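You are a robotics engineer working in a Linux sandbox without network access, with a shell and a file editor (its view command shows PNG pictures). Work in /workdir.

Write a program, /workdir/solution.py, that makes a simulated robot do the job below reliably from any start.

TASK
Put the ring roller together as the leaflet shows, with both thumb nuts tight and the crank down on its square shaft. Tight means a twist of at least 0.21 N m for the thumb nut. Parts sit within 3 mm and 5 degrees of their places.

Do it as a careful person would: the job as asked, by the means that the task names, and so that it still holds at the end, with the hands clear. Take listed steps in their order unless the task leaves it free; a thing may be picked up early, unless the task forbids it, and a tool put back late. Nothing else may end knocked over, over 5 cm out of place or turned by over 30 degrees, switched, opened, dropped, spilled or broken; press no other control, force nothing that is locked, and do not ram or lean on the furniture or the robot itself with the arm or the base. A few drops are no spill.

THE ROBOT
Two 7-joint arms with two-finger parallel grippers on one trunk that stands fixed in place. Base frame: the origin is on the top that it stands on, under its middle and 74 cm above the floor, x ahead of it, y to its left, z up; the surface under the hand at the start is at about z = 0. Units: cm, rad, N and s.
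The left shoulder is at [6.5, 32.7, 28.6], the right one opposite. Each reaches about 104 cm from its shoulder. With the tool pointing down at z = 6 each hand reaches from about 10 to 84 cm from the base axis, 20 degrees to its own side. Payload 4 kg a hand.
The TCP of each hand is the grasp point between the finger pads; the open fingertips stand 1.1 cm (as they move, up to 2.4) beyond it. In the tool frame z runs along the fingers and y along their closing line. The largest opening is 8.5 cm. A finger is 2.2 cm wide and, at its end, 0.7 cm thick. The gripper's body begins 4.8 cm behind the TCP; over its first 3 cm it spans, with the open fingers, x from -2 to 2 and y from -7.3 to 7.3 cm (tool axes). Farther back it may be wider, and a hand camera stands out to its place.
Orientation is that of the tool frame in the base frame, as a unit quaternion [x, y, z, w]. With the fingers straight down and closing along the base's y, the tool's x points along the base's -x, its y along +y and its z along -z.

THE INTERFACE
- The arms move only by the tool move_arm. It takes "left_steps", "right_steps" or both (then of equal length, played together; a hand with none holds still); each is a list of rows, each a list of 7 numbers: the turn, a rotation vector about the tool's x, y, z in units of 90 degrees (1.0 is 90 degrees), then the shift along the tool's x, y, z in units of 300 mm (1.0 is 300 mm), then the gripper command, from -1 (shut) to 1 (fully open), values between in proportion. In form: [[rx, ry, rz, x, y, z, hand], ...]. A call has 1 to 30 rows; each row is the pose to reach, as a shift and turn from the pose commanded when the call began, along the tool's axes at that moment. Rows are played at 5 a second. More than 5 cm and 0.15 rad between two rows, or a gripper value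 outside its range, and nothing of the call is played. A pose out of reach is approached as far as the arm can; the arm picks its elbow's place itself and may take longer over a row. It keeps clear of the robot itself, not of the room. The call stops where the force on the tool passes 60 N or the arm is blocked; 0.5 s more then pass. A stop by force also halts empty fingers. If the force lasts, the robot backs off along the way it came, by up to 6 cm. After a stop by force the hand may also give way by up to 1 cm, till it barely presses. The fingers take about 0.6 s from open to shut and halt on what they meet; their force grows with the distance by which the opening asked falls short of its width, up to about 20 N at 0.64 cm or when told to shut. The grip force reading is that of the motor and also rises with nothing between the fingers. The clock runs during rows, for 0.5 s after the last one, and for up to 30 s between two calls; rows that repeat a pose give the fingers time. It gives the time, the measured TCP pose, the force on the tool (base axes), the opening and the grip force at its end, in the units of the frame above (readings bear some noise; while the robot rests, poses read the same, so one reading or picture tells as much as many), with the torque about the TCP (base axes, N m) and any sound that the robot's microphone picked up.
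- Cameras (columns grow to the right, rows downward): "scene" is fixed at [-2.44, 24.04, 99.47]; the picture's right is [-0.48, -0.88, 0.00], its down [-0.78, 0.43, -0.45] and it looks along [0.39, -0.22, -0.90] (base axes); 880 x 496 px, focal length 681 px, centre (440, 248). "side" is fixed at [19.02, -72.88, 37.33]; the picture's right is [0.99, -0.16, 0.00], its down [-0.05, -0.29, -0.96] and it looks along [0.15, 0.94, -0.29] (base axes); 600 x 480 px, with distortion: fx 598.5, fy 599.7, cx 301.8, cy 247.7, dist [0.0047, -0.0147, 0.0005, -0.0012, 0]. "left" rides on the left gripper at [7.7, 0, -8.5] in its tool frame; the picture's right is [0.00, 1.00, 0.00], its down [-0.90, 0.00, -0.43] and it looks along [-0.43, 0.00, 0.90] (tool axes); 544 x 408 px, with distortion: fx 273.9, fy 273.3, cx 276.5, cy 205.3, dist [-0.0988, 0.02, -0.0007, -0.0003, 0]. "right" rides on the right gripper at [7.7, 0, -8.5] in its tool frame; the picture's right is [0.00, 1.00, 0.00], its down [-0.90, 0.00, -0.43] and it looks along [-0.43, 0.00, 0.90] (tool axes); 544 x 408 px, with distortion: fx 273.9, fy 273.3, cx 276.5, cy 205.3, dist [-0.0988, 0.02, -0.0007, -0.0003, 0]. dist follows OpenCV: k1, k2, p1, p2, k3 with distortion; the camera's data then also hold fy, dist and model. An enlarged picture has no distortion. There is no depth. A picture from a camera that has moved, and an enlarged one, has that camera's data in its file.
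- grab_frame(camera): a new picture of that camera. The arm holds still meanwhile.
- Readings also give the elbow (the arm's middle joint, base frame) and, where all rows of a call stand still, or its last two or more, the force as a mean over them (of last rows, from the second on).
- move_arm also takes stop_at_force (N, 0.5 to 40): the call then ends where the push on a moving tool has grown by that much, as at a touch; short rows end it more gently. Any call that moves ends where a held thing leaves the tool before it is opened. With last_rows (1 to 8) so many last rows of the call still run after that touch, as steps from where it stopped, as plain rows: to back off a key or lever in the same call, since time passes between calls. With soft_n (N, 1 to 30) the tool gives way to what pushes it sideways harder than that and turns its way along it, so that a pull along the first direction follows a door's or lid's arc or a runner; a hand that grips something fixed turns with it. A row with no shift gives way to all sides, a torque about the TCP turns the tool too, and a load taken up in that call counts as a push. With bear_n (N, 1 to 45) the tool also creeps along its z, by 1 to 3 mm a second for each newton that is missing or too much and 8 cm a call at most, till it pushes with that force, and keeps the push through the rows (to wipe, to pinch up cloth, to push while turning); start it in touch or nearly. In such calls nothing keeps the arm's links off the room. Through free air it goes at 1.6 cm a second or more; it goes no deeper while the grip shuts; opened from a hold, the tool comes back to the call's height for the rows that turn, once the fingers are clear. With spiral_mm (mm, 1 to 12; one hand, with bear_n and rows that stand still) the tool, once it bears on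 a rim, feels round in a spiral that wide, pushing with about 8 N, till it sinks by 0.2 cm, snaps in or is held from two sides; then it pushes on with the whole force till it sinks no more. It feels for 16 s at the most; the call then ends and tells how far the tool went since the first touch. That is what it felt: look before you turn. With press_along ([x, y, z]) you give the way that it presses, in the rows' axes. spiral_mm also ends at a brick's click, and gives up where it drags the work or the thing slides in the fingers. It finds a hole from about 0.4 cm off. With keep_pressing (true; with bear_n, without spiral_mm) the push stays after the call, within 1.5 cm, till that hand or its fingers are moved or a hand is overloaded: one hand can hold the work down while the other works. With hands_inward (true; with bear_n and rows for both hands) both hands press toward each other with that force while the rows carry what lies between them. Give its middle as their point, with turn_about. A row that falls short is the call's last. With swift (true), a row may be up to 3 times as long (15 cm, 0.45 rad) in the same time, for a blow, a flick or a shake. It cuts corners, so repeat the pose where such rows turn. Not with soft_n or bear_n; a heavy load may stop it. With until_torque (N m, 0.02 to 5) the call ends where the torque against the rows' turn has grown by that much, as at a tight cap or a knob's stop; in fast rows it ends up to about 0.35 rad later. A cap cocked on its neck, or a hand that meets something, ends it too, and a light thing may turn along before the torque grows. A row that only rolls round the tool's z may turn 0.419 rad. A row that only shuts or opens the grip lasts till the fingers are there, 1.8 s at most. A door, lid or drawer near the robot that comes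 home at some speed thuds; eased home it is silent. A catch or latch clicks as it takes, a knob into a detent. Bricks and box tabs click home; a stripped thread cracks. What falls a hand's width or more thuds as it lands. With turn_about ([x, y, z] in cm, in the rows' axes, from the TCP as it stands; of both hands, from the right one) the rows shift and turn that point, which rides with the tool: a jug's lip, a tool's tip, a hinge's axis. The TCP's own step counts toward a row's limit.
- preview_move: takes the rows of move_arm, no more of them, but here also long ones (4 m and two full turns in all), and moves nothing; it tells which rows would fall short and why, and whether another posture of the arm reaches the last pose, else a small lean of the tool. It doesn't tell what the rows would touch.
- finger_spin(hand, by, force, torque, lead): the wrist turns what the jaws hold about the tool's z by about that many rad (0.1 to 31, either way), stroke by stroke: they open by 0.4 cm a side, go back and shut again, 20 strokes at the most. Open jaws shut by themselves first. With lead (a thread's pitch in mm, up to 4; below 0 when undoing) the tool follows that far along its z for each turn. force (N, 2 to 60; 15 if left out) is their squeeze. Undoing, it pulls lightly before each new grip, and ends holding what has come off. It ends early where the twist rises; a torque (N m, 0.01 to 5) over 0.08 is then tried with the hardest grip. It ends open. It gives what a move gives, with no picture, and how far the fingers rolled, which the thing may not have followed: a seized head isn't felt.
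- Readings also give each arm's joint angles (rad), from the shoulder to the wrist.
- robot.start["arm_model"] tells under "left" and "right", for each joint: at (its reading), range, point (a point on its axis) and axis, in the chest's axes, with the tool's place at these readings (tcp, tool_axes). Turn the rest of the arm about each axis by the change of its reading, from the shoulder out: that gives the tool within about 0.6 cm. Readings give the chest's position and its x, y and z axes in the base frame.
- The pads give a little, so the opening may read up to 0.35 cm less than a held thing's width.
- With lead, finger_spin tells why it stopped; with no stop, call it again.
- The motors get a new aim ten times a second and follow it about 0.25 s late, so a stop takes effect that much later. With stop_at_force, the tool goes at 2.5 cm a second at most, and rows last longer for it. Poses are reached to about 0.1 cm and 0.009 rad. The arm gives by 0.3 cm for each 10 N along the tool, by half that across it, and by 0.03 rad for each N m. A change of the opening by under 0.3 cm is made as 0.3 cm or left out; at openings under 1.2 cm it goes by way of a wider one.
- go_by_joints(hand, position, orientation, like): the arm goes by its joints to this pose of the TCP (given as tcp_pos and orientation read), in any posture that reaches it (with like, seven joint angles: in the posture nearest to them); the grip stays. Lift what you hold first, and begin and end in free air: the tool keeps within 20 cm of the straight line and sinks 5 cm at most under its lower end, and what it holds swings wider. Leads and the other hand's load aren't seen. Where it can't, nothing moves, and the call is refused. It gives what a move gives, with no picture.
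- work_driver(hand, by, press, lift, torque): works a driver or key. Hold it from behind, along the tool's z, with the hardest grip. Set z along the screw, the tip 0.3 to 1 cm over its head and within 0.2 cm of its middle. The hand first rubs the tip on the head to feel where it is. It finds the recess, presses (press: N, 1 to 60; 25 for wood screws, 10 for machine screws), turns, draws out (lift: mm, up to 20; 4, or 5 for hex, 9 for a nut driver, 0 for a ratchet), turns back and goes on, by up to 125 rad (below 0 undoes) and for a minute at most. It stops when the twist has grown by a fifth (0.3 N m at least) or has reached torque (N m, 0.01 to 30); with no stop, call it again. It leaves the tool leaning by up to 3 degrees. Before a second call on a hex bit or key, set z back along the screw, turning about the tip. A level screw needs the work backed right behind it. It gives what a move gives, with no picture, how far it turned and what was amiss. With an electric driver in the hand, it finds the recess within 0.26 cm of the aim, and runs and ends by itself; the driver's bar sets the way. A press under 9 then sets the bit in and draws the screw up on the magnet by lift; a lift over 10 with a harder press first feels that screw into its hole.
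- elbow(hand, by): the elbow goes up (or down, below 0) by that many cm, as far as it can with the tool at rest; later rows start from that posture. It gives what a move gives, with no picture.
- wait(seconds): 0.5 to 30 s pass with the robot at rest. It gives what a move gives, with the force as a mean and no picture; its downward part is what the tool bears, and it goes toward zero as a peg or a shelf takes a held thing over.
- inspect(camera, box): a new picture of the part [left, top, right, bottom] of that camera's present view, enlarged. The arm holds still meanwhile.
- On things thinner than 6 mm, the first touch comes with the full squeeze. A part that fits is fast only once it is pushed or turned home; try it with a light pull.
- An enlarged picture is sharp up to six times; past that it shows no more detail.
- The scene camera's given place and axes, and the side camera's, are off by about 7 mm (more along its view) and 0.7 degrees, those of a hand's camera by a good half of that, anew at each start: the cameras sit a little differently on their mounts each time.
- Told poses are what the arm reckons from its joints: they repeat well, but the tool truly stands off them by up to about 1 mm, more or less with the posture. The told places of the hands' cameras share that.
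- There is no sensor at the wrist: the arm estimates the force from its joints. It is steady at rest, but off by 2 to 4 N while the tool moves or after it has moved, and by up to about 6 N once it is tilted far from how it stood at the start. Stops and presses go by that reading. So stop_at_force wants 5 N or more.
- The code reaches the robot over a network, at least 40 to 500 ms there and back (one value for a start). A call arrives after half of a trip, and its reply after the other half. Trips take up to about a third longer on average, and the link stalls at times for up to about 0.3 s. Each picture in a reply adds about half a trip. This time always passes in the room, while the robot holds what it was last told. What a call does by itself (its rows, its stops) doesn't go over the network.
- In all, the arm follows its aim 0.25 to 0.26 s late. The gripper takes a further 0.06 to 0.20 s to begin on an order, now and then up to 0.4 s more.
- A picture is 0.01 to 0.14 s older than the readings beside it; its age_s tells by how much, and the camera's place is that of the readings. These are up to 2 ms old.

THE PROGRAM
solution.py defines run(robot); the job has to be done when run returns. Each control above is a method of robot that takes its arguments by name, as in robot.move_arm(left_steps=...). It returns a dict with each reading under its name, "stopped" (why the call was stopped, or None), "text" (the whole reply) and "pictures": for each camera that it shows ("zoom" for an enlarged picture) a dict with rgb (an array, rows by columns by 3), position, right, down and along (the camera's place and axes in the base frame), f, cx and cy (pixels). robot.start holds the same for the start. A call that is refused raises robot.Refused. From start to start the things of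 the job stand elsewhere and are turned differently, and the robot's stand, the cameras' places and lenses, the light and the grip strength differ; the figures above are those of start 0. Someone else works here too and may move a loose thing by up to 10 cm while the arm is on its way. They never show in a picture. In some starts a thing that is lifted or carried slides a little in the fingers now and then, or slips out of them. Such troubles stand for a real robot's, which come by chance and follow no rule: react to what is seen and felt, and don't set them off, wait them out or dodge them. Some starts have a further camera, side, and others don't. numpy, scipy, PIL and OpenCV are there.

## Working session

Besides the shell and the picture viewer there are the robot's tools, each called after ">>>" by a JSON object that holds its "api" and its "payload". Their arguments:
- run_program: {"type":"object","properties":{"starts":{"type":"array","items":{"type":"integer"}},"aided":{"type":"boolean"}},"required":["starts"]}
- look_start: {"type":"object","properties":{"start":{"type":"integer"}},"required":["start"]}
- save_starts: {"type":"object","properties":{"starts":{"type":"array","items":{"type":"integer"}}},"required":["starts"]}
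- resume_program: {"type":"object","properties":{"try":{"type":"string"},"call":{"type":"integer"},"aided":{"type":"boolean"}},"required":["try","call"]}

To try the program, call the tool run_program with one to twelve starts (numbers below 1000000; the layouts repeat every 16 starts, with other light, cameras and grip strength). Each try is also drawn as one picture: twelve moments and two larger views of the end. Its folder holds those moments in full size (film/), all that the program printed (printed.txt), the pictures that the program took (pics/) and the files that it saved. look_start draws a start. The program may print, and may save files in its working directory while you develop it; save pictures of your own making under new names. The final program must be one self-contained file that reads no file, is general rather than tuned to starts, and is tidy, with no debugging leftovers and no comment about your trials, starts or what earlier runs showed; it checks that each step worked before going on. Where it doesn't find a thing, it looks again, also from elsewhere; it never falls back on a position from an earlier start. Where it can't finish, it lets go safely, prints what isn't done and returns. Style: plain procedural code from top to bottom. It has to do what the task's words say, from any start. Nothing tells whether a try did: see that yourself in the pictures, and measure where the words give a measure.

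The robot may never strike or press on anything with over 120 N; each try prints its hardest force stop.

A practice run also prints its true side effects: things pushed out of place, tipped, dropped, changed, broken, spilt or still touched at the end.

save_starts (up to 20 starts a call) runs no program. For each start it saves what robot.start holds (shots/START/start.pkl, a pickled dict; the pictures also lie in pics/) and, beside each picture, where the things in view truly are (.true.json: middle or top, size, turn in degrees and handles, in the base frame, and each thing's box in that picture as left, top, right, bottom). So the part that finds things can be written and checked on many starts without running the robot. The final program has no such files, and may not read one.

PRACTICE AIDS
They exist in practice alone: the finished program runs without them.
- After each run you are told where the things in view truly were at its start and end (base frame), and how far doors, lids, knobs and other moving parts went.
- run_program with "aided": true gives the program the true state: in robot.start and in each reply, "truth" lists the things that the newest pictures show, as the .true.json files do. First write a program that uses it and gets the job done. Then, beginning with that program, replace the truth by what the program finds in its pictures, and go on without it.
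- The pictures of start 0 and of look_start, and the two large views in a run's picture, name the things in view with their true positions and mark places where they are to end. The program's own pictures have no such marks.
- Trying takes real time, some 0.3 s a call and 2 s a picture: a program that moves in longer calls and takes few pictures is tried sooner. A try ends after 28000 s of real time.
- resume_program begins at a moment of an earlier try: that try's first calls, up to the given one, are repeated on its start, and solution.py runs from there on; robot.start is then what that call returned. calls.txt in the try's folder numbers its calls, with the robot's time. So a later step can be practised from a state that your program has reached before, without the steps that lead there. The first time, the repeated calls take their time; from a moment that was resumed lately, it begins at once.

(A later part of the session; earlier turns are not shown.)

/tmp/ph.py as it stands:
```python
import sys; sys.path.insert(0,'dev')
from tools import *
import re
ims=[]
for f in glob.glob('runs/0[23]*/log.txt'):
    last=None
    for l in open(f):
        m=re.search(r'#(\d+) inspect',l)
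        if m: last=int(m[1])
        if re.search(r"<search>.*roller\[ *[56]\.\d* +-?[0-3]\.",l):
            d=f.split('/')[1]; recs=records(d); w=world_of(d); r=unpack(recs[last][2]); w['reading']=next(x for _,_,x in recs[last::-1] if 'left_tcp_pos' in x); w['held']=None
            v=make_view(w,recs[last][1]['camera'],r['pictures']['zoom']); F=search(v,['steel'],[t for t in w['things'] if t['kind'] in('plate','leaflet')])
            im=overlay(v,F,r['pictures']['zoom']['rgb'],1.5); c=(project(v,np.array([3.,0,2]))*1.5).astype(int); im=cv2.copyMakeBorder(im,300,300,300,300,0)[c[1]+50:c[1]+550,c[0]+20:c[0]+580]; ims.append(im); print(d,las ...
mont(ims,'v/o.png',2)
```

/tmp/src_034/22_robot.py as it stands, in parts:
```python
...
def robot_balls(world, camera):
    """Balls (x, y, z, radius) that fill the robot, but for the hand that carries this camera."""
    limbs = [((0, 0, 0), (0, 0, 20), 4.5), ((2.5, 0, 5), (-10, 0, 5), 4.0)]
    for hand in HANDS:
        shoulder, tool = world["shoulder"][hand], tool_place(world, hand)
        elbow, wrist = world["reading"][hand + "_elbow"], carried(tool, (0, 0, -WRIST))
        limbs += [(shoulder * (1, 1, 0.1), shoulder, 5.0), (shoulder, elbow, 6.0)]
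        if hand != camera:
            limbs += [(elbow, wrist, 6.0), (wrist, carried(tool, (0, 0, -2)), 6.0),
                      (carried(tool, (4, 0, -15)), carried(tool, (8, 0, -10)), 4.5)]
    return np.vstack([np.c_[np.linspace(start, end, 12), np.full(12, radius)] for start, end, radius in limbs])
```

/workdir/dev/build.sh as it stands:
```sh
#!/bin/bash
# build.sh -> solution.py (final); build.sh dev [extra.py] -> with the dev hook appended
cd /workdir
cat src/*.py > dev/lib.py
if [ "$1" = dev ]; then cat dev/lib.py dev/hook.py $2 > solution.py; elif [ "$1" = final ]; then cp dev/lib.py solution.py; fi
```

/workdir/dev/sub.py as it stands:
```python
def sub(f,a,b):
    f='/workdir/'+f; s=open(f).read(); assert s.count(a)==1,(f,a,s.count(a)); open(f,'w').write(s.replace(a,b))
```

```bash
cd /workdir && cat src/50_find.py && cat dev/tools.py && cat dev/t_logic.py
```

```text
# ---------------------------------------------------------------- finding things

FOUND = 0.5
SMALL_PAINTS = ("red", "yellow", "wood", "bronze", "steel")


def window(view, low, size, shrink):
    """The camera that shows this part of the view, shrunk."""
    return dict(place=view["place"], f=view["f"] * shrink, centre=(view["centre"] - low) * shrink,
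                size=tuple(np.maximum(np.round(size * shrink), 1).astype(int).tolist()))


def guesses(view, kind, stances, box, unknown, level):
    """The likeliest place of such a thing at a patch of its paint, with a score, for each way it may lie."""
    shape = kind["shape"]
    middle = on_level(view, box[:2] + box[2:] / 2, level + 1.5)
    scale = view["f"] / depth(view, middle)
    reach = int(1.25 * shape["radius"] * scale + 0.7 * scale)
    shrink = min(1, 22 / reach + 1.2 / scale)
    low = box[:2] - reach
    area = window(view, low, box[2:] + 2 * reach, shrink)
    warp = np.c_[np.eye(2) * shrink, (0.5 - low) * shrink - 0.5]
    doubt = cv2.warpAffine(unknown.astype(np.float32), warp, area["size"], borderValue=1)
    paints = {piece["paint"] for piece in shape["solids"]}
    seen = {paint: cv2.warpAffine(view["paints"][paint], warp, area["size"]) * (1 - doubt) for paint in paints}
    found = []
    for stance, period in stances:
        for degrees in np.arange(0, period, 10 if shape["radius"] > 5 else 20):
            place = pose((*middle[:2], level)) @ turn("z", degrees) @ stance
            centre = carried(place, shape["middle"])
            labels = painted(window(view, project(view, centre) - reach, np.full(2, 2 * reach), shrink), shape, place)
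            beside = ((grown(labels, max(0.6 * scale * shrink, 1)) > 0) & (labels == 0)).astype(np.float32)
            score = -0.8 * cv2.matchTemplate(seen[kind["paint"]], beside, cv2.TM_CCORR) / (beside.sum() + 1)
            for paint in sorted(paints):
                inside = (labels == PAINTS.index(paint) + 1).astype(np.float32)
                score += (cv2.matchTemplate(seen[paint] + 0.4 * doubt, inside, cv2.TM_CCORR)
                          / (np.count_nonzero(labels % len(PAINTS)) + 1))
            _, best, _, corner = cv2.minMaxLoc(score)
            there = on_level(view, low + reach + np.array(corner) / shrink, centre[2])
            found.append((best, pose(there - centre) @ place))
    return found


def grounded(view, name, place, reach):
    """The place, moved along the line of sight onto the table if the thing is no more than this far above it."""
    gap = carried(place, SHAPES[name]["corners"])[:, 2].min()
    sight = carried(place, SHAPES[name]["middle"]) - view["place"][:3, 3]
    return pose(sight * gap / max(-sight[2], 1)) @ place if gap < reach else place


def levelled(name, place):
    """The place, turned about the thing's middle into one of the ways that it can lie, if it is near to one."""
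    up, middle = place[2, :3], SHAPES[name]["middle"]
    nearest = max((stance[2, :3] for stance, _ in KINDS[name]["stances"]), key=lambda its_up: its_up @ up)
    return place @ about(middle, twist(np.r_[np.cross(nearest, up) * (nearest @ up > 0.94), 0, 0, 0]))


def settle(view, name, place, others):
    """A sighting of such a thing near this place: lying as guessed or, if that fits better, any other way."""
    if name == "plate":
        return measure(view, name, place, (0.015, 0.015, 0.3, 2, 2, 1), others)
    reach, lead = (3, 0.02) if name == "crank" else (0.8, 0.07)
    flatness = ramp(unit(place[:3, 3] - view["place"][:3, 3])[2], -0.7, -0.4)
    on_table = (0.006, 0.006, 0.3, 2, 2, 0.03 + 0.1 * flatness)
    level = measure(view, name, grounded(view, name, levelled(name, place), reach), on_table, others)
    if name == "nut" or name == "drive" and tilt(level["place"]) > 70:
        end_for_end = level["place"] @ about((0, 0, 0.95 if name == "nut" else 3.3), turn("x", 180))
        level = best_of([level, measure(view, name, grounded(view, name, end_for_end, reach), on_table, others)])
    if name != "crank" and (name not in PARTS or not 0.2 < level["quality"] < 0.7):
        return level
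    starts, tried = [place], []
    if name == "crank":
        starts += [level["place"], levelled(name, place)]
        starts += [place @ about(SHAPES[name]["middle"], turn("y", degrees)) for degrees in (-15, 15)]
    for start in starts:
        askew = grounded(view, name, measure(view, name, start, ANY_WAY, others)["place"], 0)
        tried.append(sighting(view, name, askew, others))
        if tried[-1]["quality"] > 0.8:
            break
    return best_of(tried) if best_of(tried)["quality"] > level["quality"] + lead else level


def patches(view, paint, others):
    """Boxes (left, top, width, height) round the patches of this paint on the bench that no thing explains."""
    shape = min((kind["shape"] for kind in KINDS.values() if kind["paint"] == paint), key=lambda shape: shape["radius"])
    free = grown(unknown_pixels(view, others, shape), view["f"] / 200) == 0
    found = []
    for least in (0.95, 0.5):
        mask = np.uint8(free & (view["paints"][paint] > least))
        mask = cv2.morphologyEx(mask, cv2.MORPH_OPEN, np.ones((3, 3), np.uint8))
        for stats in cv2.connectedComponentsWithStats(mask)[2][1:]:
            centre = stats[:2] + stats[2:4] / 2
            point = on_level(view, centre, 1.5)
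            area = stats[4] * (depth(view, point) / view["f"]) ** 2
            likely = min(0.2 * shape["radius"] ** 2, 4) < area < 7 * shape["radius"] ** 2
            new = all(norm(box[:2] + box[2:] / 2 - centre) > 0.25 * box[2:].max() for _, box in found)
            grazing = depth(view, point) > 4 * view["place"][2, 3]
            if new and likely and not grazing and -10 < point[0] < 70 and abs(point[1]) < 80:
                found.append((area * least, stats[:4]))
    return [box for _, box in sorted(found, key=lambda patch: -patch[0])]


def explain(view, paint, box, others):
    """The best sighting of a thing of this paint at a patch: lying as usual, on top of the assembly, or tipped over."""
    kinds = [kind for kind in KINDS.values() if kind["paint"] == paint]
    unknown = unknown_pixels(view, others, kinds[0]["shape"])
    point = on_level(view, box[:2] + box[2:] / 2, 3)
    off_plate = min(((np.abs(carried(inv(other["place"]), point)[:2]) - (7, 11)).max()
                     for other in others if other["kind"] == "plate"), default=np.inf)
    ground = PLATE_TOP if off_plate < 0 else 0
    best = dict(quality=0, share=0)
    for usual, level in [(True, ground)] + [(True, 6.0)] * int(off_plate < 4) + [(False, ground)]:
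        found = []
        for kind in kinds:
            split = 4 if kind["name"] == "crank" else 1
            stances = kind["stances"][:split] if usual else kind["stances"][split:]
            found += [(score, kind["name"], place)
                      for score, place in guesses(view, kind, stances, box, unknown, level)]
        tried = []
        for score, name, place in sorted(found, key=lambda guess: -guess[0]):
            least = max(0.1 if usual else 0.3, max(guess[0] for guess in found) - 0.3)
            if score < least or len(tried) == 4 or best["quality"] > 0.8:
                break
            if all(name != other or norm(untwist(inv(earlier) @ place)[:3]) > 0.6 for other, earlier in tried):
                tried.append((name, place))
                best = best_of([best, settle(view, name, place, others)])
        if best["quality"] > 0.66:
            break
    return best


def accounts_for(other, seen):
    """Whether what was seen is only this known thing over again, or a picture on the leaflet."""
    if other["kind"] == "leaflet":
        return touches(other["shape"], carried(inv(other["place"]), [middle_of(seen)]), 1)
    alike = KINDS[other["kind"]]["paint"] == KINDS[seen["kind"]]["paint"]
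    reach = 0.8 * min(other["shape"]["radius"], seen["shape"]["radius"])
    return alike and norm(middle_of(other) - middle_of(seen)) < reach


def search(view, paints, known):
    """Sightings of things at the patches of these paints that no known thing explains."""
    found = []
    for paint in paints:
        tried = []
        while len(tried) < 6:
            boxes = [box for box in patches(view, paint, known + found)
                     if all(np.abs(box - earlier).max() > 4 for earlier in tried)]
            if not boxes:
                break
            tried.append(boxes[0])
            seen = explain(view, paint, boxes[0], known + found)
            clear = seen["share"] > 0.4 and seen["quality"] > FOUND + 0.25 * (1 - seen["share"])
            if clear and not any(accounts_for(other, seen) for other in known + found):
                found.append(seen)
    return found


def leaflet_tests(view):
    """For the leaflet's green pictures, its bare paper and the table round it: points, and a map of their match."""
    pictures = [(y + dy, up + du) for y, up in product((-13.3, 0, 13.3), (3.3, 11.6, 21.7))
                for dy, du in ((-3, 0), (3, 0.3), (-1.5, -1), (1, -0.7))]
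    paper = list(product((-20, -6.7, 6.7, 20), (3, 8, 12, 17, 22))) + list(product((-13.3, 0, 13.3), (0.4, 18, 26)))
    table = list(product((-23, 23), (0, 4, 8, 12))) + list(product(range(-18, 19, 6), [-2.5]))
    green, steel, dark = (view["paints"][paint] for paint in ("green", "steel", "dark"))
    patchy = green * ramp(cv2.GaussianBlur(green, (0, 0), view["f"] / 25), 0.55, 0.3)
    shares = np.dstack([patchy, steel * (1 - dark), 1 - np.maximum(patchy, steel)])
    shares = cv2.GaussianBlur(shares, (0, 0), view["f"] / 150) * (view["covered"] == 0)[..., None]
    return [(view, np.array([(up * np.sin(LEAFLET_LEAN), y, up * np.cos(LEAFLET_LEAN) + 0.3) for y, up in spots]),
             shares @ worth)
            for spots, worth in ((pictures, (1, -0.2, -0.2)), (paper, (-1, 0.4, -0.3)), (table, (-0.5, -0.7, 0.1)))]


def find_leaflet(views):
    """The leaflet, by its three rows of three green pictures on pale paper; it stands facing the bench."""
    tests = [test for view in views for test in leaflet_tests(view)]

    def ranked(middle, spans, steps):
        xs, ys, angles = (np.arange(-span, span + step / 2, step) + at for at, span, step in zip(middle, spans, steps))
        shifts, found = np.array(list(product(xs, ys, [0]))), []
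        for degrees in angles:
            facing = turn("z", degrees)
            scores = -99.0 * (((25, 0, 0) - shifts) @ facing[:3, 0] > 0)
            for view, points, match in tests:
                scores += pick_pixels(match, project(view, shifts[:, None] + carried(facing, points))).sum(1)
            found += [(scores[k], (*shifts[k, :2], degrees)) for k in np.argsort(scores)[-3:]]
        return sorted(found, reverse=True)

    rough = ranked((25, 0, 0), (60, 70, 175), (2.5, 2.5, 10))[:12]
    _, best = max(ranked(start, (3.5, 3.5, 12.5), (0.7, 0.7, 2.5))[0] for _, start in rough)
    score, best = ranked(best, (1, 1, 3.2), (0.25, 0.25, 0.8))[0]
    return dict(kind="leaflet", shape=SHAPES["leaflet"], place=pose((*best[:2], 0)) @ turn("z", best[2]), seated=True,
                quality=score)


import sys,pickle,json,glob,time,types
sys.path[:0]=['/workdir','/workdir/dev']
from lib import *
import lib
from mont import mont
np.set_printoptions(suppress=True,linewidth=200,precision=2)
NAME={'bridge plate':'bridge','bronze bush':'bush','crank':'crank','crank rest':'crank_rest','grooved roller':'roller','knurled drive roller':'drive','leaflet':'leaflet','roller rest':'roller_rest','thumb nut':'nut'}
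def truth_of(s):
    seen={}
    for k in range(s%16,64,16):
        for f in glob.glob(f'/workdir/shots/{k}/pics/*.true.json'):
            for t in json.load(open(f))['things']:
                if t['name'] in NAME: seen[(t['name'],tuple(np.round(np.array(t['centre'])/2)))]=t
    return list(seen.values())
def compare(things,truth):
    out=[];used=set()
    for t in truth:
        k=NAME.get(t['name'])
        if not k: continue
        c=[(norm(carried(x['place'],x['shape']['middle'])-t['centre']),i) for i,x in enumerate(things) if x['kind']==k]
        if c and min(c)[0]<4:
            d,i=min(c);used.add(i);x=things[i];tl=tilt(x['place'])
            if k=='roller': tl=min(tl,180-tl)
            out.append(f"{k}:{d:.1f}/q{x['quality']:.2f}"+(f"/TILT{tl:.0f}vs{t['tilt']}" if abs(tl-t['tilt'])>8 else ''))
        else: out.append(f"{k}:MISS")
    for i,x in enumerate(things):
        if i not in used and x['kind']!='plate': out.append(f"EXTRA {x['kind']}{x['place'][:2,3].round()}q{x['quality']:.2f}")
    return ' '.join(out)
def overlay(view,things,rgb,zoom=1,text=True):
    im=cv2.resize((255*(rgb[:,:,::-1]/255)**.8).astype(np.uint8),None,fx=zoom,fy=zoom,interpolation=cv2.INTER_CUBIC)
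    im[cv2.resize(view['covered'],None,fx=zoom,fy=zoom,interpolation=cv2.INTER_NEAREST)>0,2]//=2
    for t in things:
        m=visible_marks(view,t['shape'],t['place'],[o for o in things if o is not t])
        for q in m['pixels']*zoom-.5: cv2.circle(im,(int(q[0]*8),int(q[1]*8)),5,(255,255,0),-1,cv2.LINE_AA,3)
        if text and len(m['pixels']): cv2.putText(im,f"{t['kind']} {t.get('quality',0):.2f}",tuple((m['pixels'].mean(0)*zoom).astype(int).tolist()),0,.45,(0,0,255),1)
    return im
def bare_world(start):
    return dict(robot=types.SimpleNamespace(start=start),reading=start,shoulder=dict(left=np.array([6,33,28.57]),right=np.array([6,-33,28.57])),
       mount_error={c:np.eye(4) for c in start['pictures']},table_colour={})
def records(d):
    f=open(f'/workdir/runs/{d}/rec.pkl','rb');out=[]
    while True:
        try: n,k,r=pickle.load(f)
        except EOFError: break
        if 'refused' in r: continue
        out.append((n,k,r))
    return out
def unpack(r):
    r=dict(r)
    if 'pictures' in r: r['pictures']={c:dict(p,rgb=cv2.imdecode(p['rgb'],1)) for c,p in r['pictures'].items()}
    return r
def fat(x):
    if isinstance(x,dict):
        x={k:fat(v) for k,v in x.items()}
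        if 'kind' in x: x['shape']=SHAPES[x['kind']]
    if isinstance(x,list): return [fat(v) for v in x]
    return x
def world_of(d,name='world.pkl'): return dict(dict(shunned=dict(left=[],right=[])),**fat(pickle.load(open(f'/workdir/runs/{d}/{name}','rb'))))
def view_at(w,recs,n):
    w['reading']=next(r for _,_,r in recs[n::-1] if 'left_tcp_pos' in r)
    p=unpack(recs[n][2])['pictures']['zoom']
    return make_view(w,recs[n][1]['camera'],p),p['rgb']
def brief(t): return '%s%s t%.0f h%.0f q%.2f s%.2f'%(t['kind'],middle_of(t),tilt(t['place']),heading(t['place']),t['quality'],t.get('share',0))
from tools import *
W=pickle.load(open('/workdir/dev/worlds.pkl','rb'))
class Fake:
    def __init__(s,w): s.w=w;s.rows=0;s.bad=[]
    def move_arm(s,**kw):
        w=s.w;h='left' if 'left_steps' in kw else 'right';rows=np.array(kw[h+'_steps']);T=tool_place(w,h);prev=np.eye(4);P=[]
        assert len(rows)<=30
        for r in rows:
            D=twist(r[:6]*np.repeat([np.pi/2,30],3));e=untwist(inv(prev)@D);assert norm(e[:3])<.15 and norm(e[3:])<5,e;prev=D;P.append(T@D)
        J=joints(w,h,P);lim=np.array([2.9,2.1,2.52,3,2.03,3.0])
        if (np.abs(J)>lim).any() or J[:,2].min()<.05: s.bad.append('LIMIT%s'%np.round(J[(np.abs(J)/lim).max(1).argmax()],2))
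        s.rows+=len(rows)+2.5;T=P[-1];wd=(rows[-1,6]+1)*4.25
        if wd<.01: wd=s.width
        return dict(w['reading'],**{h+'_tcp_pos':T[:3,3],h+'_orientation':Rotation.from_matrix(T[:3,:3]).as_quat(),h+'_gripper_width':wd,h+'_joint angles':as_read(w,h,J[-1])},stopped=None)
lib.wound_up=lambda *a:0;lib.survey=lambda *a:None;lib.look=lambda *a:None;lib.notice=lambda *a:None;lib.plate_shift=lambda *a:np.eye(4);lib.run_down=lib.tighten=lambda *a:True;lib.read_square=lambda *a:None
def mh(w):
    h=w['held'];h['place']=tool_place(w,h['hand'])@inv(h['grasp']);return True
lib.measure_held=mh
def cf(w,p): w['things'].append(dict(p,place=p['goal'],seated=True));return True
lib.confirm=cf
co=lib.close_on
def close(w,t,p):
    w['robot'].width=p['width'];aside=norm(p['goal'][:2,3]-w['plate'][:2,3])>7
    J=joints(w,p['hand'],[t['place']@p['grasp'],p['goal']@p['grasp']])
    out.append('%s%s/%s c%.1f t%.0f/%.0f o%.1f%s%s'%(t['kind'],'' if p['cost']<4.5 else np.round(middle_of(t)[:2]).astype(int),p['hand'][0],p['cost'],tilt(t['place']@p['grasp']@DOWN),tilt(p['goal']@p['grasp']@DOWN),p['opening']-p['width'],' w%.1f'%p['width'] if t['kind']=='crank' else '',
       ' ASIDE%s t%.0f'%(np.round(p['goal'][:2,3]).astype(int),tilt(p['goal'])) if aside else ' yaw%.0f'%heading(inv(w['plate'])@p['goal']) if t['kind'] in('crank','drive') else ''))
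    return co(w,t,p)
lib.close_on=close
for s in map(int,sys.argv[1:] or range(16)):
    w=fat(W[s]);w['robot']=Fake(w);w['undone']=[];out=[];t0=time.process_time()
    for name,seat in STEPS:
        if not lib.fit_part(w,name,seat): out.append('FAILED '+name);break
    else: out.append('turn %s'%lib.turn_crank(w))
    print(s,'cpu %.0f rows %.0f'%(time.process_time()-t0,w['robot'].rows),' | '.join(out),w['robot'].bad)
```

```bash
cd /workdir && cp -r src /tmp/src_038 && cat dev/sub.py && python - <<'E'
import sys; sys.path.insert(0,'dev')
from sub import sub
sub('src/22_robot.py','((2.5, 0, 5), (-10, 0, 5), 4.0)]','((5, 0, 6.5), (-10, 0, 5), 4.2)]')
E
dev/build.sh lib && python /tmp/ph.py; cat src/30_views.py
```

```text
def sub(f,a,b):
    f='/workdir/'+f; s=open(f).read(); assert s.count(a)==1,(f,a,s.count(a)); open(f,'w').write(s.replace(a,b))
038_start525 29 scene [  4.4  -12.07 104.01]
022_start111 28 scene [  8.27   9.66 110.28]
038_start519 22 scene [ -1.88   2.51 110.51]
# ---------------------------------------------------------------- pictures

def camera_place(picture):
    axes = Rotation.from_matrix(np.c_[picture["right"], picture["down"], picture["along"]]).as_matrix()
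    return pose(picture["position"], axes)


def lens_of(picture):
    return dict(f=picture["f"], centre=np.array([picture["cx"], picture["cy"]]), size=picture["rgb"].shape[1::-1])


def project(view, points):
    local = (points - view["place"][:3, 3]) @ view["place"][:3, :3]
    return view["centre"] + view["f"] * local[..., :2] / np.maximum(local[..., 2:], 0.5)


def depth(view, points):
    return (points - view["place"][:3, 3]) @ view["place"][:3, 2]


def on_level(view, pixel, height):
    """The point at this height that the pixel shows."""
    eye, ray = view["place"][:3, 3], view["place"][:3, :3] @ np.r_[(pixel - view["centre"]) / view["f"], 1]
    return eye + ray * (height - eye[2]) / min(ray[2], -0.05)


def pick_pixels(image, pixels, outside=0):
    """The image's values at these pixels, or the given value where they lie outside it."""
    columns, rows = np.floor(pixels).astype(int).T
    inside = (columns >= 0) & (columns < image.shape[1]) & (rows >= 0) & (rows < image.shape[0])
    return np.where(inside, image[rows * inside, columns * inside], outside).T


def fill_hull(image, pixels, value):
    hull = cv2.convexHull((np.clip(pixels - 0.5, -20000, 20000) * 16).astype(np.int32))
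    cv2.fillConvexPoly(image, hull, value, cv2.LINE_8, 4)


def grown(image, radius):
    size = 2 * round(radius) + 1
    return cv2.dilate(image, cv2.getStructuringElement(cv2.MORPH_ELLIPSE, (size, size)))


def painted(view, shape, place):
    """The thing drawn as this view would show it: one more than the number of the paint, or 0 beside it."""
    labels = np.zeros(view["size"][::-1], np.uint8)
    eye = carried(inv(place), view["place"][:3, 3])
    for piece in sorted(shape["solids"], key=lambda piece: norm(piece["middle"] - eye) + 3 * piece["radius"])[::-1]:
        corners = carried(place, piece["corners"])
        if depth(view, corners).max() > 1:
            fill_hull(labels, project(view, corners), PAINTS.index(piece["paint"]) + 1)
    for corners, side in shape["holes"]:
        if side * (eye[2] - corners[0, 2]) > 0:
            fill_hull(labels, project(view, carried(place, corners)), len(PAINTS))
    return labels


def paint_maps(colour):
    """How well each pixel matches each paint, from its colour against that of the table."""
    redder, greener, lighter = np.moveaxis(colour, 2, 0)
    warmer = 0.45 * redder + 0.89 * greener
    green = ramp(0.4 * np.minimum(greener, 0) - redder, 0.08, 0.24)
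    red = ramp(redder - 0.6 * np.maximum(greener, 0), 0.2, 0.5)
    rich, gold = ramp(greener, 0.28, 0.5), ramp(greener - 4 * redder, -0.15, 0.15)
    grey, black = ramp(-warmer, 0.04, 0.11), ramp(-lighter, 0.9, 1.3) * ramp(warmer, 0.08, -0.02)
    return dict(green=green, red=red, yellow=rich * gold * (1 - green), bronze=rich * (1 - gold) * (1 - red),
                wood=ramp(warmer, 0.07, 0.15) * ramp(redder, 0.04, 0.1) * (1 - rich) * (1 - red),
                steel=np.maximum(grey, black) * (1 - green),
                dark=np.maximum(grey * ramp(-lighter, -0.1, 0.4), black) * (1 - green))


def make_view(world, camera, picture):
    """A picture with its camera's true place, its paints, and masks of what the robot may hide in it."""
    rgb = cv2.GaussianBlur(picture["rgb"].astype(np.float32), (0, 0), 0.8)
    told = camera_place(picture)
    view = dict(lens_of(picture), told=told, place=told @ world["mount_error"][camera], fingers=[],
                blind=np.zeros(rgb.shape[:2], np.uint8), tones=np.dstack([-2 * np.diff(rgb, axis=2), rgb.mean(2)]))
    ball = np.vstack([np.roll(ring(1, 0, sides=8), shift, axis=1) for shift in range(3)])
    for *middle, radius in robot_balls(world, camera):
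        if depth(view, np.array(middle)) > radius and not world["held"]:
            fill_hull(view["blind"], project(view, middle + radius * ball), 1)
    view["covered"] = view["blind"].copy()
    if camera in HANDS:
        width = opening(world, camera)
        fingers = model([block("dark", *box, 9) for box in finger_boxes(width) + body_boxes(width)[:2]])
        view["fingers"] = [dict(shape=fingers, place=tool_place(world, camera))]
        view["covered"] |= grown(painted(view, fingers, tool_place(world, camera)), view["f"] / 50).astype(bool)
    logs = np.log(rgb + 4)
    colour = np.dstack([-np.diff(logs, axis=2), logs.mean(2)])
    if camera not in world["table_colour"]:
        table = project(view, np.array(list(product(range(12, 50), range(-55, 56), [0]))))
        columns, rows = table[pick_pixels(view["covered"], table, 1) == 0].astype(int).T
        samples = colour[rows, columns] if len(rows) > 200 else np.vstack(colour)
        world["table_colour"][camera] = np.median(samples, axis=0)
    view["paints"] = paint_maps(colour - world["table_colour"][camera])
    return view


def look(world, camera, target=None, radius=None):
    """A new view from this camera: all it sees, or an enlarged one of the ball round the target."""
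    carrier = tool_place(world, camera) if camera in HANDS else pose()
    lens = dict(world["lens"][camera], place=carrier @ world["mount"][camera] @ world["mount_error"][camera])
    size = np.array(lens["size"])
    low, high = np.zeros(2), size
    if target is not None:
        share = np.clip(2 * radius * lens["f"] / max(depth(lens, target), 1) / size[1], 0.17, 1)
        low = np.clip(project(lens, target) - share * size / 2, 0, (1 - share) * size)
        high = low + share * size
    reply = world["robot"].inspect(camera=camera, box=[int(value) for value in (*low, *high)])
    return make_view(world, camera, reply["pictures"]["zoom"])
```

```bash
cd /workdir && W=200 dev/odd 038_start513 038_start525 | head -80
```

```text
=========== 038_start513
[  46.1] #14 go_by_joints left 0 {'hand': 'left', 'like': [-1.14660191889113, 0.08037619542619412, 0.0, 1.7170415664929806, 1.5254318169604568e-18, 1.3441748916706187, 0.012137905094815521], 'position
[  65.0] S0 bush
[  97.8] S1 bush
[ 108.3] !!! DROP bush at [35.82  8.79  8.21]
[ 114.7]   <lower_onto_seat> False
[ 116.9]   <confirm> (False, 'bush[28.22 -8.56  3.75] t0 h45 q0.88 s1.00')
[ 121.8]   <best_plan> None
[ 146.9]   <set_aside> True
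[ 151.5] #76 mv right 18  p [35.87, 14.56, 11.91] F [-0.5, -3.5, 2.8] Mz 0.46 q [ 1.5  1.   0.   1.3  0.9  1.4 -2.3]  right hand out of reach, approached as far as the arm can: row 17 (row 17: the arm
[ 152.8] #77 mv right 4  p [35.74, 14.64, 11.53] F [0.3, -3.2, 3.5] Mz 0.3 q [ 1.5  1.   0.   1.3  0.9  1.4 -2.3]  right hand out of reach, approached as far as the arm can: row 3 (row 3: the arm woul
[ 154.3] #78 mv right 4  p [35.72, 14.67, 11.44] F [0.1, -3.0, 2.7] Mz 0.19 q [ 1.5  1.   0.   1.3  0.9  1.4 -2.3]  right hand out of reach, approached as far as the arm can: row 3 (row 3: the arm wou
[ 155.7] #79 mv right 4  p [35.86, 14.48, 11.6] F [-1.3, -1.8, 4.1] Mz 0.3 q [ 1.5  1.   0.   1.3  0.9  1.4 -2.3]  right hand out of reach, approached as far as the arm can: row 3 (row 3: the arm woul
[ 155.7]   <pick> False
[ 157.3] #80 mv right 5  p [35.76, 14.57, 12.85] F [-1.7, -2.9, 3.4] Mz 0.43 q [ 1.4  1.  -0.   1.3  0.9  1.4 -2.3]  right hand out of reach, approached as far as the arm can: row 4 (row 4: the arm wo
[ 158.7] #81 mv right 4  p [35.67, 14.62, 11.55] F [-0.2, -2.4, 4.0] Mz 0.28 q [ 1.4  1.  -0.   1.3  0.9  1.4 -2.3]  right hand out of reach, approached as far as the arm can: row 3 (row 3: the arm wo
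[ 160.1] #82 mv right 4  p [35.72, 14.65, 11.45] F [0.0, -3.9, 2.8] Mz 0.51 q [ 1.4  1.  -0.   1.3  0.9  1.4 -2.3]  right hand out of reach, approached as far as the arm can: row 3 (row 3: the arm wou
[ 161.7] #83 mv right 5  p [35.8, 14.56, 12.95] F [-0.5, -3.1, 2.3] Mz 0.34 q [ 1.4  1.  -0.   1.3  0.9  1.4 -2.3]  right hand out of reach, approached as far as the arm can: row 4 (row 4: the arm wou
[ 161.7]   <pick> False
[ 163.2] #84 mv right 4  p [35.7, 14.65, 11.29] F [0.8, -3.0, 2.4] Mz 0.32 q [ 1.4  1.  -0.   1.3  0.9  1.4 -2.3]  right hand out of reach, approached as far as the arm can: row 3 (row 3: the arm woul
[ 164.6] #85 mv right 4  p [35.63, 14.64, 11.45] F [-0.2, -2.5, 2.2] Mz 0.43 q [ 1.4  1.   0.   1.3  0.9  1.4 -2.3]  right hand out of reach, approached as far as the arm can: row 3 (row 3: the arm wo
[ 166.1] #86 mv right 5  p [35.72, 14.64, 12.52] F [-0.5, -2.6, 3.6] Mz 0.38 q [ 1.4  1.  -0.   1.3  0.9  1.4 -2.3]  right hand out of reach, approached as far as the arm can: row 4 (row 4: the arm wo
[ 167.7] #87 mv right 4  p [35.67, 14.61, 11.41] F [-0.3, -2.4, 2.2] Mz 0.2 q [ 1.4  1.  -0.   1.3  0.9  1.4 -2.3]  right hand out of reach, approached as far as the arm can: row 3 (row 3: the arm wou
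[ 167.7]   <pick> False
[ 169.3] #88 mv right 5  p [35.89, 14.5, 12.93] F [-0.9, -4.3, 2.5] Mz 0.44 q [ 1.4  1.   0.   1.3  0.9  1.4 -2.3]  right hand out of reach, approached as far as the arm can: row 4 (row 4: the arm wou
[ 170.7] #89 mv right 4  p [35.62, 14.54, 11.57] F [-0.9, -3.5, 3.5] Mz 0.66 q [ 1.4  1.  -0.   1.3  0.9  1.4 -2.3]  right hand out of reach, approached as far as the arm can: row 3 (row 3: the arm wo
[ 172.0] #90 mv right 4  p [35.83, 14.64, 11.51] F [-0.7, -2.4, 2.6] Mz 0.29 q [ 1.4  1.  -0.   1.3  0.9  1.4 -2.3]  right hand out of reach, approached as far as the arm can: row 3 (row 3: the arm wo
[ 173.5] #91 mv right 5  p [35.77, 14.57, 12.8] F [-0.7, -2.9, 3.8] Mz 0.34 q [ 1.4  1.  -0.   1.3  0.9  1.4 -2.3]  right hand out of reach, approached as far as the arm can: row 4 (row 4: the arm wou
[ 173.5]   <pick> False
[ 175.0] #92 mv right 4  p [35.7, 14.61, 11.51] F [0.4, -2.9, 2.4] Mz 0.23 q [ 1.4  1.   0.   1.3  0.9  1.4 -2.3]  right hand out of reach, approached as far as the arm can: row 3 (row 3: the arm woul
[ 176.5] #93 mv right 4  p [35.63, 14.69, 11.36] F [-0.8, -2.8, 3.4] Mz 0.4 q [ 1.4  1.  -0.   1.3  0.9  1.4 -2.3]  right hand out of reach, approached as far as the arm can: row 3 (row 3: the arm wou
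[ 178.1] #94 mv right 5  p [35.67, 14.64, 12.5] F [-0.6, -3.6, 2.8] Mz 0.49 q [ 1.4  1.  -0.   1.3  0.9  1.4 -2.3]  right hand out of reach, approached as far as the arm can: row 4 (row 4: the arm wou
[ 179.4] #95 mv right 4  p [35.74, 14.64, 11.51] F [0.3, -2.9, 3.7] Mz 0.3 q [ 1.4  1.   0.   1.3  0.9  1.4 -2.3]  right hand out of reach, approached as far as the arm can: row 3 (row 3: the arm woul
[ 179.4]   <pick> False
[ 181.0] #96 mv right 5  p [35.75, 14.52, 12.73] F [0.4, -2.1, 3.1] Mz 0.25 q [ 1.4  1.  -0.   1.3  0.9  1.4 -2.3]  right hand out of reach, approached as far as the arm can: row 4 (row 4: the arm wou
[ 182.4] #97 mv right 4  p [35.77, 14.63, 11.66] F [-0.3, -3.5, 3.1] Mz 0.44 q [ 1.4  1.  -0.   1.3  0.9  1.4 -2.3]  right hand out of reach, approached as far as the arm can: row 3 (row 3: the arm wo
[ 183.8] #98 mv right 4  p [35.57, 14.7, 11.41] F [-0.2, -2.8, 2.8] Mz 0.41 q [ 1.4  1.  -0.   1.3  0.9  1.4 -2.3]  right hand out of reach, approached as far as the arm can: row 3 (row 3: the arm wou
[ 185.4] #99 mv right 5  p [35.72, 14.55, 12.46] F [0.0, -1.6, 2.8] Mz 0.15 q [ 1.4  1.  -0.   1.3  0.9  1.4 -2.3]  right hand out of reach, approached as far as the arm can: row 4 (row 4: the arm wou
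[ 185.4]   <pick> False
[ 187.6] #100 mv right 4  p [35.55, 14.59, 11.49] F [0.4, -2.6, 3.7] Mz 0.35 q [ 1.4  1.  -0.   1.3  0.9  1.4 -2.3]  right hand out of reach, approached as far as the arm can: row 3 (row 3: the arm wo
[ 188.9] #101 mv right 4  p [35.77, 14.67, 11.48] F [-0.1, -2.6, 2.3] Mz 0.35 q [ 1.4  1.  -0.   1.3  0.9  1.4 -2.3]  right hand out of reach, approached as far as the arm can: row 3 (row 3: the arm w
[ 190.7] #102 mv right 5  p [35.77, 14.52, 12.84] F [-0.9, -3.7, 2.8] Mz 0.53 q [ 1.4  1.  -0.1  1.3  0.9  1.4 -2.3]  right hand out of reach, approached as far as the arm can: row 4 (row 4: the arm w
[ 192.0] #103 mv right 4  p [35.81, 14.65, 11.6] F [-0.6, -3.7, 3.1] Mz 0.45 q [ 1.4  1.  -0.   1.3  0.9  1.4 -2.4]  right hand out of reach, approached as far as the arm can: row 3 (row 3: the arm wo
[ 192.0]   <pick> False
[ 194.5] #104 mv right 5  p [35.73, 14.54, 12.52] F [-1.3, -2.6, 2.7] Mz 0.22 q [ 1.4  1.  -0.   1.3  0.9  1.4 -2.3]  right hand out of reach, approached as far as the arm can: row 4 (row 4: the arm w
[ 196.0] #105 mv right 4  p [35.78, 14.61, 11.64] F [-0.2, -2.9, 2.8] Mz 0.35 q [ 1.4  1.  -0.1  1.3  0.9  1.4 -2.4]  right hand out of reach, approached as far as the arm can: row 3 (row 3: the arm w
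[ 197.3] #106 mv right 4  p [35.74, 14.57, 11.5] F [0.7, -3.0, 2.4] Mz 0.32 q [ 1.4  1.  -0.   1.3  0.9  1.4 -2.4]  right hand out of reach, approached as far as the arm can: row 3 (row 3: the arm wou
[ 198.9] #107 mv right 5  p [35.76, 14.63, 12.72] F [-0.4, -3.1, 3.3] Mz 0.22 q [ 1.4  1.  -0.   1.3  0.9  1.4 -2.3]  right hand out of reach, approached as far as the arm can: row 4 (row 4: the arm w
[ 198.9]   <pick> False
[ 200.3] #108 mv right 4  p [35.71, 14.67, 11.46] F [-0.9, -0.7, 3.9] Mz 0.09 q [ 1.4  1.  -0.   1.3  0.9  1.4 -2.4]  right hand out of reach, approached as far as the arm can: row 3 (row 3: the arm w
[ 201.7] #109 mv right 4  p [35.62, 14.7, 11.37] F [-0.6, -3.3, 3.3] Mz 0.54 q [ 1.4  1.  -0.   1.3  0.9  1.4 -2.4]  right hand out of reach, approached as far as the arm can: row 3 (row 3: the arm wo
[ 203.2] #110 mv right 5  p [35.58, 14.62, 12.64] F [0.2, -3.6, 2.8] Mz 0.35 q [ 1.4  1.  -0.   1.3  0.9  1.4 -2.3]  right hand out of reach, approached as far as the arm can: row 4 (row 4: the arm wo
[ 204.6] #111 mv right 4  p [35.76, 14.63, 11.44] F [0.2, -2.8, 3.2] Mz 0.19 q [ 1.4  1.  -0.1  1.3  0.9  1.4 -2.4]  right hand out of reach, approached as far as the arm can: row 3 (row 3: the arm wo
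[ 204.6]   <pick> False
[ 206.3] #112 mv right 5  p [35.76, 14.53, 12.81] F [-1.4, -3.3, 2.9] Mz 0.35 q [ 1.4  1.  -0.1  1.3  0.9  1.4 -2.3]  right hand out of reach, approached as far as the arm can: row 4 (row 4: the arm w
[ 207.9] #113 mv right 4  p [35.76, 14.6, 11.73] F [0.1, -3.0, 2.5] Mz 0.3 q [ 1.4  1.  -0.1  1.3  0.9  1.4 -2.4]  right hand out of reach, approached as far as the arm can: row 3 (row 3: the arm woul
[ 209.2] #114 mv right 4  p [35.64, 14.65, 11.4] F [-0.8, -2.4, 2.6] Mz 0.13 q [ 1.4  1.  -0.1  1.3  0.9  1.4 -2.4]  right hand out of reach, approached as far as the arm can: row 3 (row 3: the arm wo
[ 210.7] #115 mv right 5  p [35.61, 14.66, 12.29] F [-0.7, -3.6, 4.2] Mz 0.43 q [ 1.4  1.  -0.1  1.3  0.9  1.4 -2.4]  right hand out of reach, approached as far as the arm can: row 4 (row 4: the arm w
[ 210.7]   <pick> False
[ 212.2] #116 mv right 4  p [35.75, 14.64, 11.45] F [-0.2, -2.7, 2.2] Mz 0.14 q [ 1.4  1.  -0.1  1.3  0.9  1.4 -2.4]  right hand out of reach, approached as far as the arm can: row 3 (row 3: the arm w
[ 213.6] #117 mv right 4  p [35.85, 14.53, 11.59] F [-0.9, -2.9, 3.0] Mz 0.34 q [ 1.4  1.  -0.1  1.3  0.9  1.4 -2.4]  right hand out of reach, approached as far as the arm can: row 3 (row 3: the arm w
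[ 215.1] #118 mv right 5  p [35.7, 14.55, 12.75] F [-1.1, -2.6, 2.1] Mz 0.33 q [ 1.4  1.  -0.1  1.3  0.9  1.4 -2.3]  right hand out of reach, approached as far as the arm can: row 4 (row 4: the arm wo
[ 216.5] #119 mv right 4  p [35.66, 14.67, 11.49] F [0.0, -2.6, 3.5] Mz 0.23 q [ 1.4  1.  -0.1  1.3  0.9  1.4 -2.4]  right hand out of reach, approached as far as the arm can: row 3 (row 3: the arm wo
[ 216.5]   <pick> False
[ 218.2] #120 mv right 5  p [35.69, 14.6, 12.47] F [-1.1, -3.1, 3.9] Mz 0.56 q [ 1.4  1.  -0.1  1.3  0.9  1.4 -2.4]  right hand out of reach, approached as far as the arm can: row 4 (row 4: the arm wo
[ 219.5] #121 mv right 4  p [35.76, 14.59, 11.66] F [-0.7, -2.9, 2.7] Mz 0.4 q [ 1.4  1.  -0.1  1.3  0.9  1.4 -2.4]  right hand out of reach, approached as far as the arm can: row 3 (row 3: the arm wo
[ 220.9] #122 mv right 4  p [35.71, 14.58, 11.49] F [-0.9, -2.9, 2.7] Mz 0.3 q [ 1.4  1.  -0.1  1.3  0.9  1.4 -2.4]  right hand out of reach, approached as far as the arm can: row 3 (row 3: the arm wo
[ 222.5] #123 mv right 5  p [35.75, 14.59, 12.84] F [0.7, -3.3, 2.3] Mz 0.21 q [ 1.4  1.  -0.1  1.3  0.9  1.4 -2.4]  right hand out of reach, approached as far as the arm can: row 4 (row 4: the arm wo
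[ 222.5]   <pick> False
[ 224.0] #124 mv right 4  p [35.82, 14.64, 11.48] F [0.3, -3.1, 3.2] Mz 0.33 q [ 1.4  1.  -0.1  1.3  0.9  1.4 -2.4]  right hand out of reach, approached as far as the arm can: row 3 (row 3: the arm wo
[ 225.3] #125 mv right 4  p [35.71, 14.64, 11.51] F [0.3, -3.4, 4.0] Mz 0.46 q [ 1.4  1.  -0.1  1.3  0.9  1.4 -2.4]  right hand out of reach, approached as far as the arm can: row 3 (row 3: the arm wo
[ 226.9] #126 mv right 5  p [35.67, 14.55, 12.48] F [-0.1, -1.8, 3.3] Mz 0.28 q [ 1.4  1.  -0.1  1.3  0.9  1.4 -2.4]  right hand out of reach, approached as far as the arm can: row 4 (row 4: the arm w
[ 228.3] #127 mv right 4  p [35.7, 14.67, 11.48] F [-0.3, -3.8, 3.5] Mz 0.51 q [ 1.4  1.  -0.1  1.3  0.9  1.4 -2.4]  right hand out of reach, approached as far as the arm can: row 3 (row 3: the arm wo
[ 228.3]   <pick> False
[ 229.9] #128 mv right 5  p [35.8, 14.58, 12.75] F [-0.7, -3.9, 2.8] Mz 0.49 q [ 1.4  1.  -0.1  1.3  0.9  1.4 -2.3]  right hand out of reach, approached as far as the arm can: row 4 (row 4: the arm wo
[ 231.3] #129 mv right 4  p [35.67, 14.63, 11.53] F [-0.4, -3.4, 3.5] Mz 0.41 q [ 1.4  1.  -0.1  1.3  0.9  1.4 -2.4]  right hand out of reach, approached as far as the arm can: row 3 (row 3: the arm w
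[ 232.6] #130 mv right 4  p [35.73, 14.61, 11.52] F [-1.8, -2.6, 3.3] Mz 0.36 q [ 1.4  1.  -0.1  1.3  0.9  1.4 -2.4]  right hand out of reach, approached as far as the arm can: row 3 (row 3: the arm w
[ 234.2] #131 mv right 5  p [35.68, 14.64, 12.6] F [-1.3, -2.5, 2.3] Mz 0.33 q [ 1.4  1.  -0.1  1.3  0.9  1.4 -2.3]  right hand out of reach, approached as far as the arm can: row 4 (row 4: the arm wo
[ 234.2]   <pick> False
[ 235.8] #132 mv right 4  p [35.61, 14.67, 11.37] F [0.1, -3.1, 3.2] Mz 0.38 q [ 1.4  1.  -0.1  1.3  0.9  1.4 -2.4]  right hand out of reach, approached as far as the arm can: row 3 (row 3: the arm wo
```

View /workdir/v/o.png

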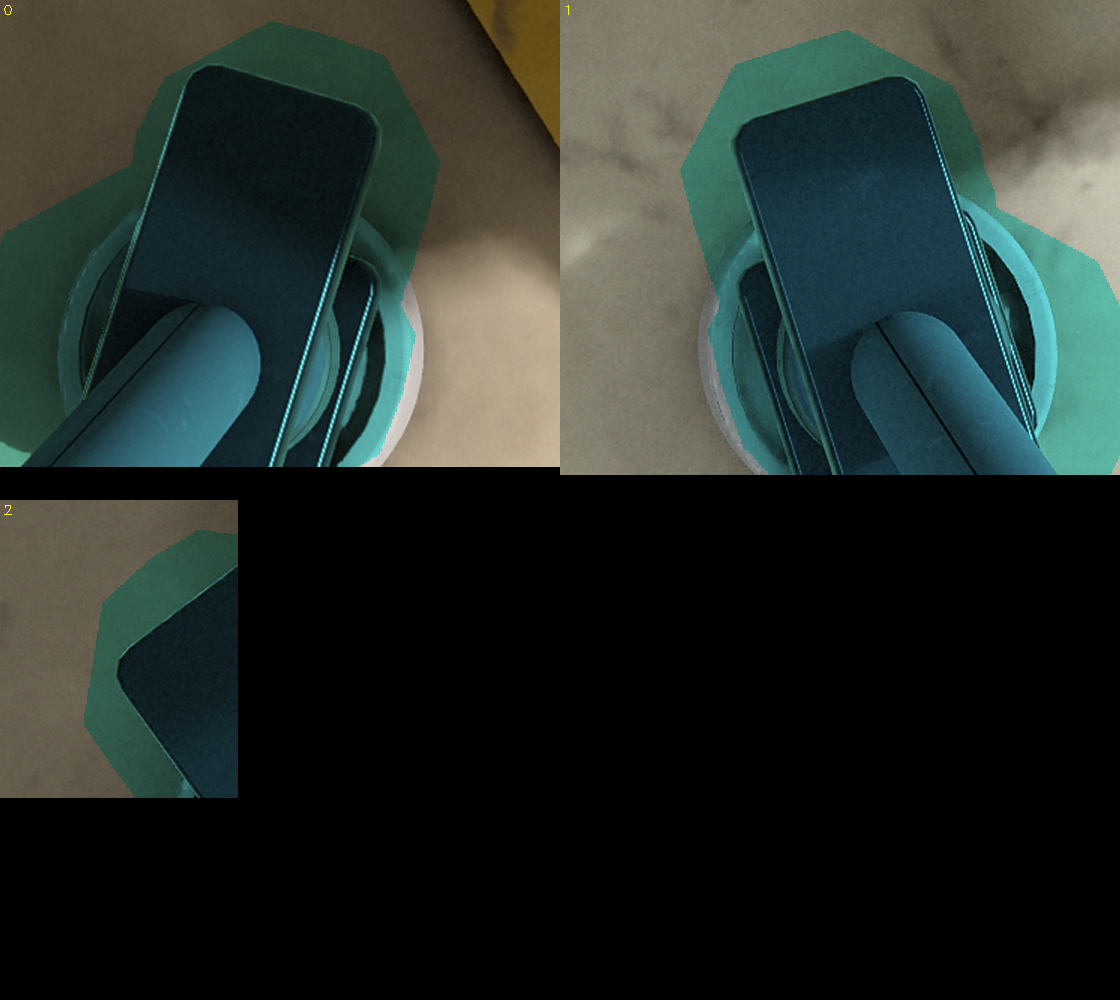

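```bash
cd /workdir && grep -n "best_plan\|settle\|<search\|<pick\|set_aside\|set_down\|STEP" runs/038_start513/log.txt | sed -n 1,60p | cut -c1-220 | tail -32; ls runs/038_start513/*.pkl runs/038_start525/*.pkl
```

```text
61:[  65.0]   <settle> explain roller[ 5.57 -3.01  2.49] t90 h178 q0.46 s0.65
62:[  65.0]   <settle> explain roller[ 4.84 -3.18  2.49] t90 h-95 q0.51 s0.42
63:[  65.0]   <search> cpu 0.7 ['drive[16.25 -7.66  4.45] t0 h45 q0.87 s1.00']
65:[  65.0] === STEP 0 bush after call 30
67:[  65.0]   <best_plan> cpu 0.1 bush right c5.1 open4.0 w2.0 g[ 0.25 -0.14  3.17] tilt 15/15 goal[28.21  0.44  2.  ] t0 h0
68:[  65.0]   <best_plan> cpu 0.1 bush right c5.1 open4.0 w2.0 g[ 0.25 -0.14  3.17] tilt 15/15 goal[28.21  0.44  2.  ] t0 h0
72:[  80.1]   <settle> notice bush[12.57 25.62  1.76] t0 h1 q0.90 s1.00
73:[  80.1]   <search> cpu 0.2 []
74:[  80.1]   <best_plan> cpu 0.1 bush right c3.9 open4.0 w2.0 g[ 0.25 -0.14  3.17] tilt 15/15 goal[28.21  0.44  2.  ] t0 h0
78:[  86.3]   <pick> cpu 0.5 True
98:[  97.8] === STEP 1 bush after call 46
100:[  97.8]   <best_plan> cpu 0.5 bush right c3.1 open4.0 w2.0 g[ 0.   -0.    3.21] tilt 0/0 goal[28.22 -8.56  2.  ] t0 h-15
101:[  97.8]   <best_plan> cpu 0.5 bush right c3.1 open4.0 w2.0 g[ 0.   -0.    3.21] tilt 0/0 goal[28.22 -8.56  2.  ] t0 h-15
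104:[ 102.1]   <settle> notice bush[39.53 17.1   1.75] t0 h1 q0.88 s1.00
105:[ 102.1]   <search> cpu 0.0 []
106:[ 102.1]   <best_plan> cpu 0.5 bush right c3.0 open4.0 w2.0 g[ 0.   -0.    3.21] tilt 0/0 goal[28.22 -8.56  2.  ] t0 h45
110:[ 108.3]   <pick> cpu 1.1 True
127:[ 116.9]   <search> cpu 0.0 []
132:[ 121.8]   <settle> explain bush[35.04 11.36  1.21] t99 h37 q0.86 s1.00
133:[ 121.8]   <search> cpu 0.3 ['bush[35.04 11.36  1.21] t99 h37 q0.86 s1.00']
135:[ 121.8]   <best_plan> cpu 0.0 None
136:[ 121.8]   <best_plan> cpu 0.1 bush right c43.4 open4.4 w3.5 g[-1.8  -0.    1.75] tilt 9/9 goal[43.59 11.31  1.48] t99 h-23
137:[ 121.8]   <best_plan> cpu 0.1 bush right c43.4 open4.4 w3.5 g[-1.8  -0.    1.75] tilt 9/9 goal[43.59 11.31  1.48] t99 h-23
141:[ 131.7]   <settle> notice nut[34.36 14.56  0.76] t0 h-0 q0.86 s1.00
142:[ 131.7]   <settle> notice bush[35.08 11.35  1.22] t99 h37 q0.89 s0.97
143:[ 131.7]   <search> cpu 0.0 []
144:[ 131.7]   <best_plan> cpu 0.1 bush right c42.4 open4.4 w3.5 g[-1.8  -0.    1.75] tilt 9/9 goal[43.59 11.32  1.48] t99 h-23
148:[ 138.3]   <pick> cpu 1.1 True
149:[ 138.3]   <best_plan> cpu 0.0 bush right c36.3 open8.5 w3.5 g[-1.8  -0.    1.75] tilt 9/9 goal[43.59 11.32  1.48] t99 h-20
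158:[ 146.9]   <settle> notice bush[41.82 11.6   1.21] t99 h-27 q0.86 s1.00
159:[ 146.9]   <search> cpu 0.0 []
160:[ 146.9]   <set_down> cpu 0.7 None
runs/038_start513/rec.pkl
runs/038_start513/w_30.pkl
runs/038_start513/w_46.pkl
runs/038_start513/world.pkl
runs/038_start525/rec.pkl
runs/038_start525/w_101.pkl
runs/038_start525/w_29.pkl
runs/038_start525/w_45.pkl
runs/038_start525/w_83.pkl
runs/038_start525/world.pkl
```

```bash
cd /workdir && python - <<'E'
import re,glob,collections,numpy as np
q=collections.defaultdict(list)
for f in glob.glob('runs/03[138]*/log.txt'):
    for l in open(f):
        if '<survey>' in l and 'rest' in l:
            for k,v in re.findall(r"'(\w+)\[[^\]]*\] t\d+ h-?\d+ q([\d.]+)",l): q[k].append(float(v))
            break
for k,v in q.items(): print(k,len(v),np.percentile(v,[0,5,25,50]).round(2))
E
cat src/21_things.py | sed -n 40,70p
```

```text
plate 36 [0.74 0.77 0.78 0.8 ]
crank 36 [0.59 0.7  0.74 0.78]
crank_rest 36 [0.54 0.58 0.64 0.68]
roller_rest 36 [0.69 0.72 0.77 0.8 ]
drive 36 [0.63 0.76 0.8  0.82]
bridge 36 [0.69 0.72 0.77 0.84]
nut 72 [0.63 0.75 0.79 0.81]
roller 72 [0.6  0.65 0.75 0.76]
bush 72 [0.76 0.8  0.82 0.84]
                                   for x, z in ((at, 0), (at, 1.9 * at), (at + 2, 1.9 * at + 3.8), (19.3, 0))], 9)
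                   for at in range(0, 14, 2)]))


def resting(name, rotation):
    """The pose of a thing that lies on the table, turned like that, with its middle over the origin."""
    shape = SHAPES[name]
    middle = carried(rotation, shape["middle"])
    return pose((-middle[0], -middle[1], -carried(rotation, shape["corners"])[:, 2].min())) @ rotation


def describe(name, paint, count, stances, spins=(0,)):
    """Stances are (rotation, degrees of heading after which it looks alike); spins are look-alike turns about z."""
    return dict(name=name, shape=SHAPES[name], paint=paint, count=count, spins=spins,
                stances=[(resting(name, rotation), period) for rotation, period in stances])


KINDS = {kind["name"]: kind for kind in (
    describe("plate", "green", 1, [(pose(), 180)], (0, 180)),
    describe("crank", "red", 1, [(turn("y", 14), 360), (pose(), 360), (turn("x", 91), 360), (turn("x", -91), 360)]),
    describe("bridge", "yellow", 1, [(pose(), 360)]),
    describe("crank_rest", "wood", 1, [(pose(), 180)], (0, 180)),
    describe("roller_rest", "wood", 1, [(pose(), 90)]),
    describe("bush", "bronze", 2, [(pose(), 1), (turn("y", 98.7), 360), (turn("y", 180), 1)]),
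    describe("nut", "bronze", 2, [(pose(), 1), (turn("y", 90), 360), (turn("y", 180), 1)]),
    describe("drive", "steel", 1, [(pose(), 1), (turn("y", 90), 360), (turn("y", 46), 360)], (0, 22, 45, 67)),
    describe("roller", "steel", 2, [(pose(), 1), (turn("y", 90), 180)]))}
```

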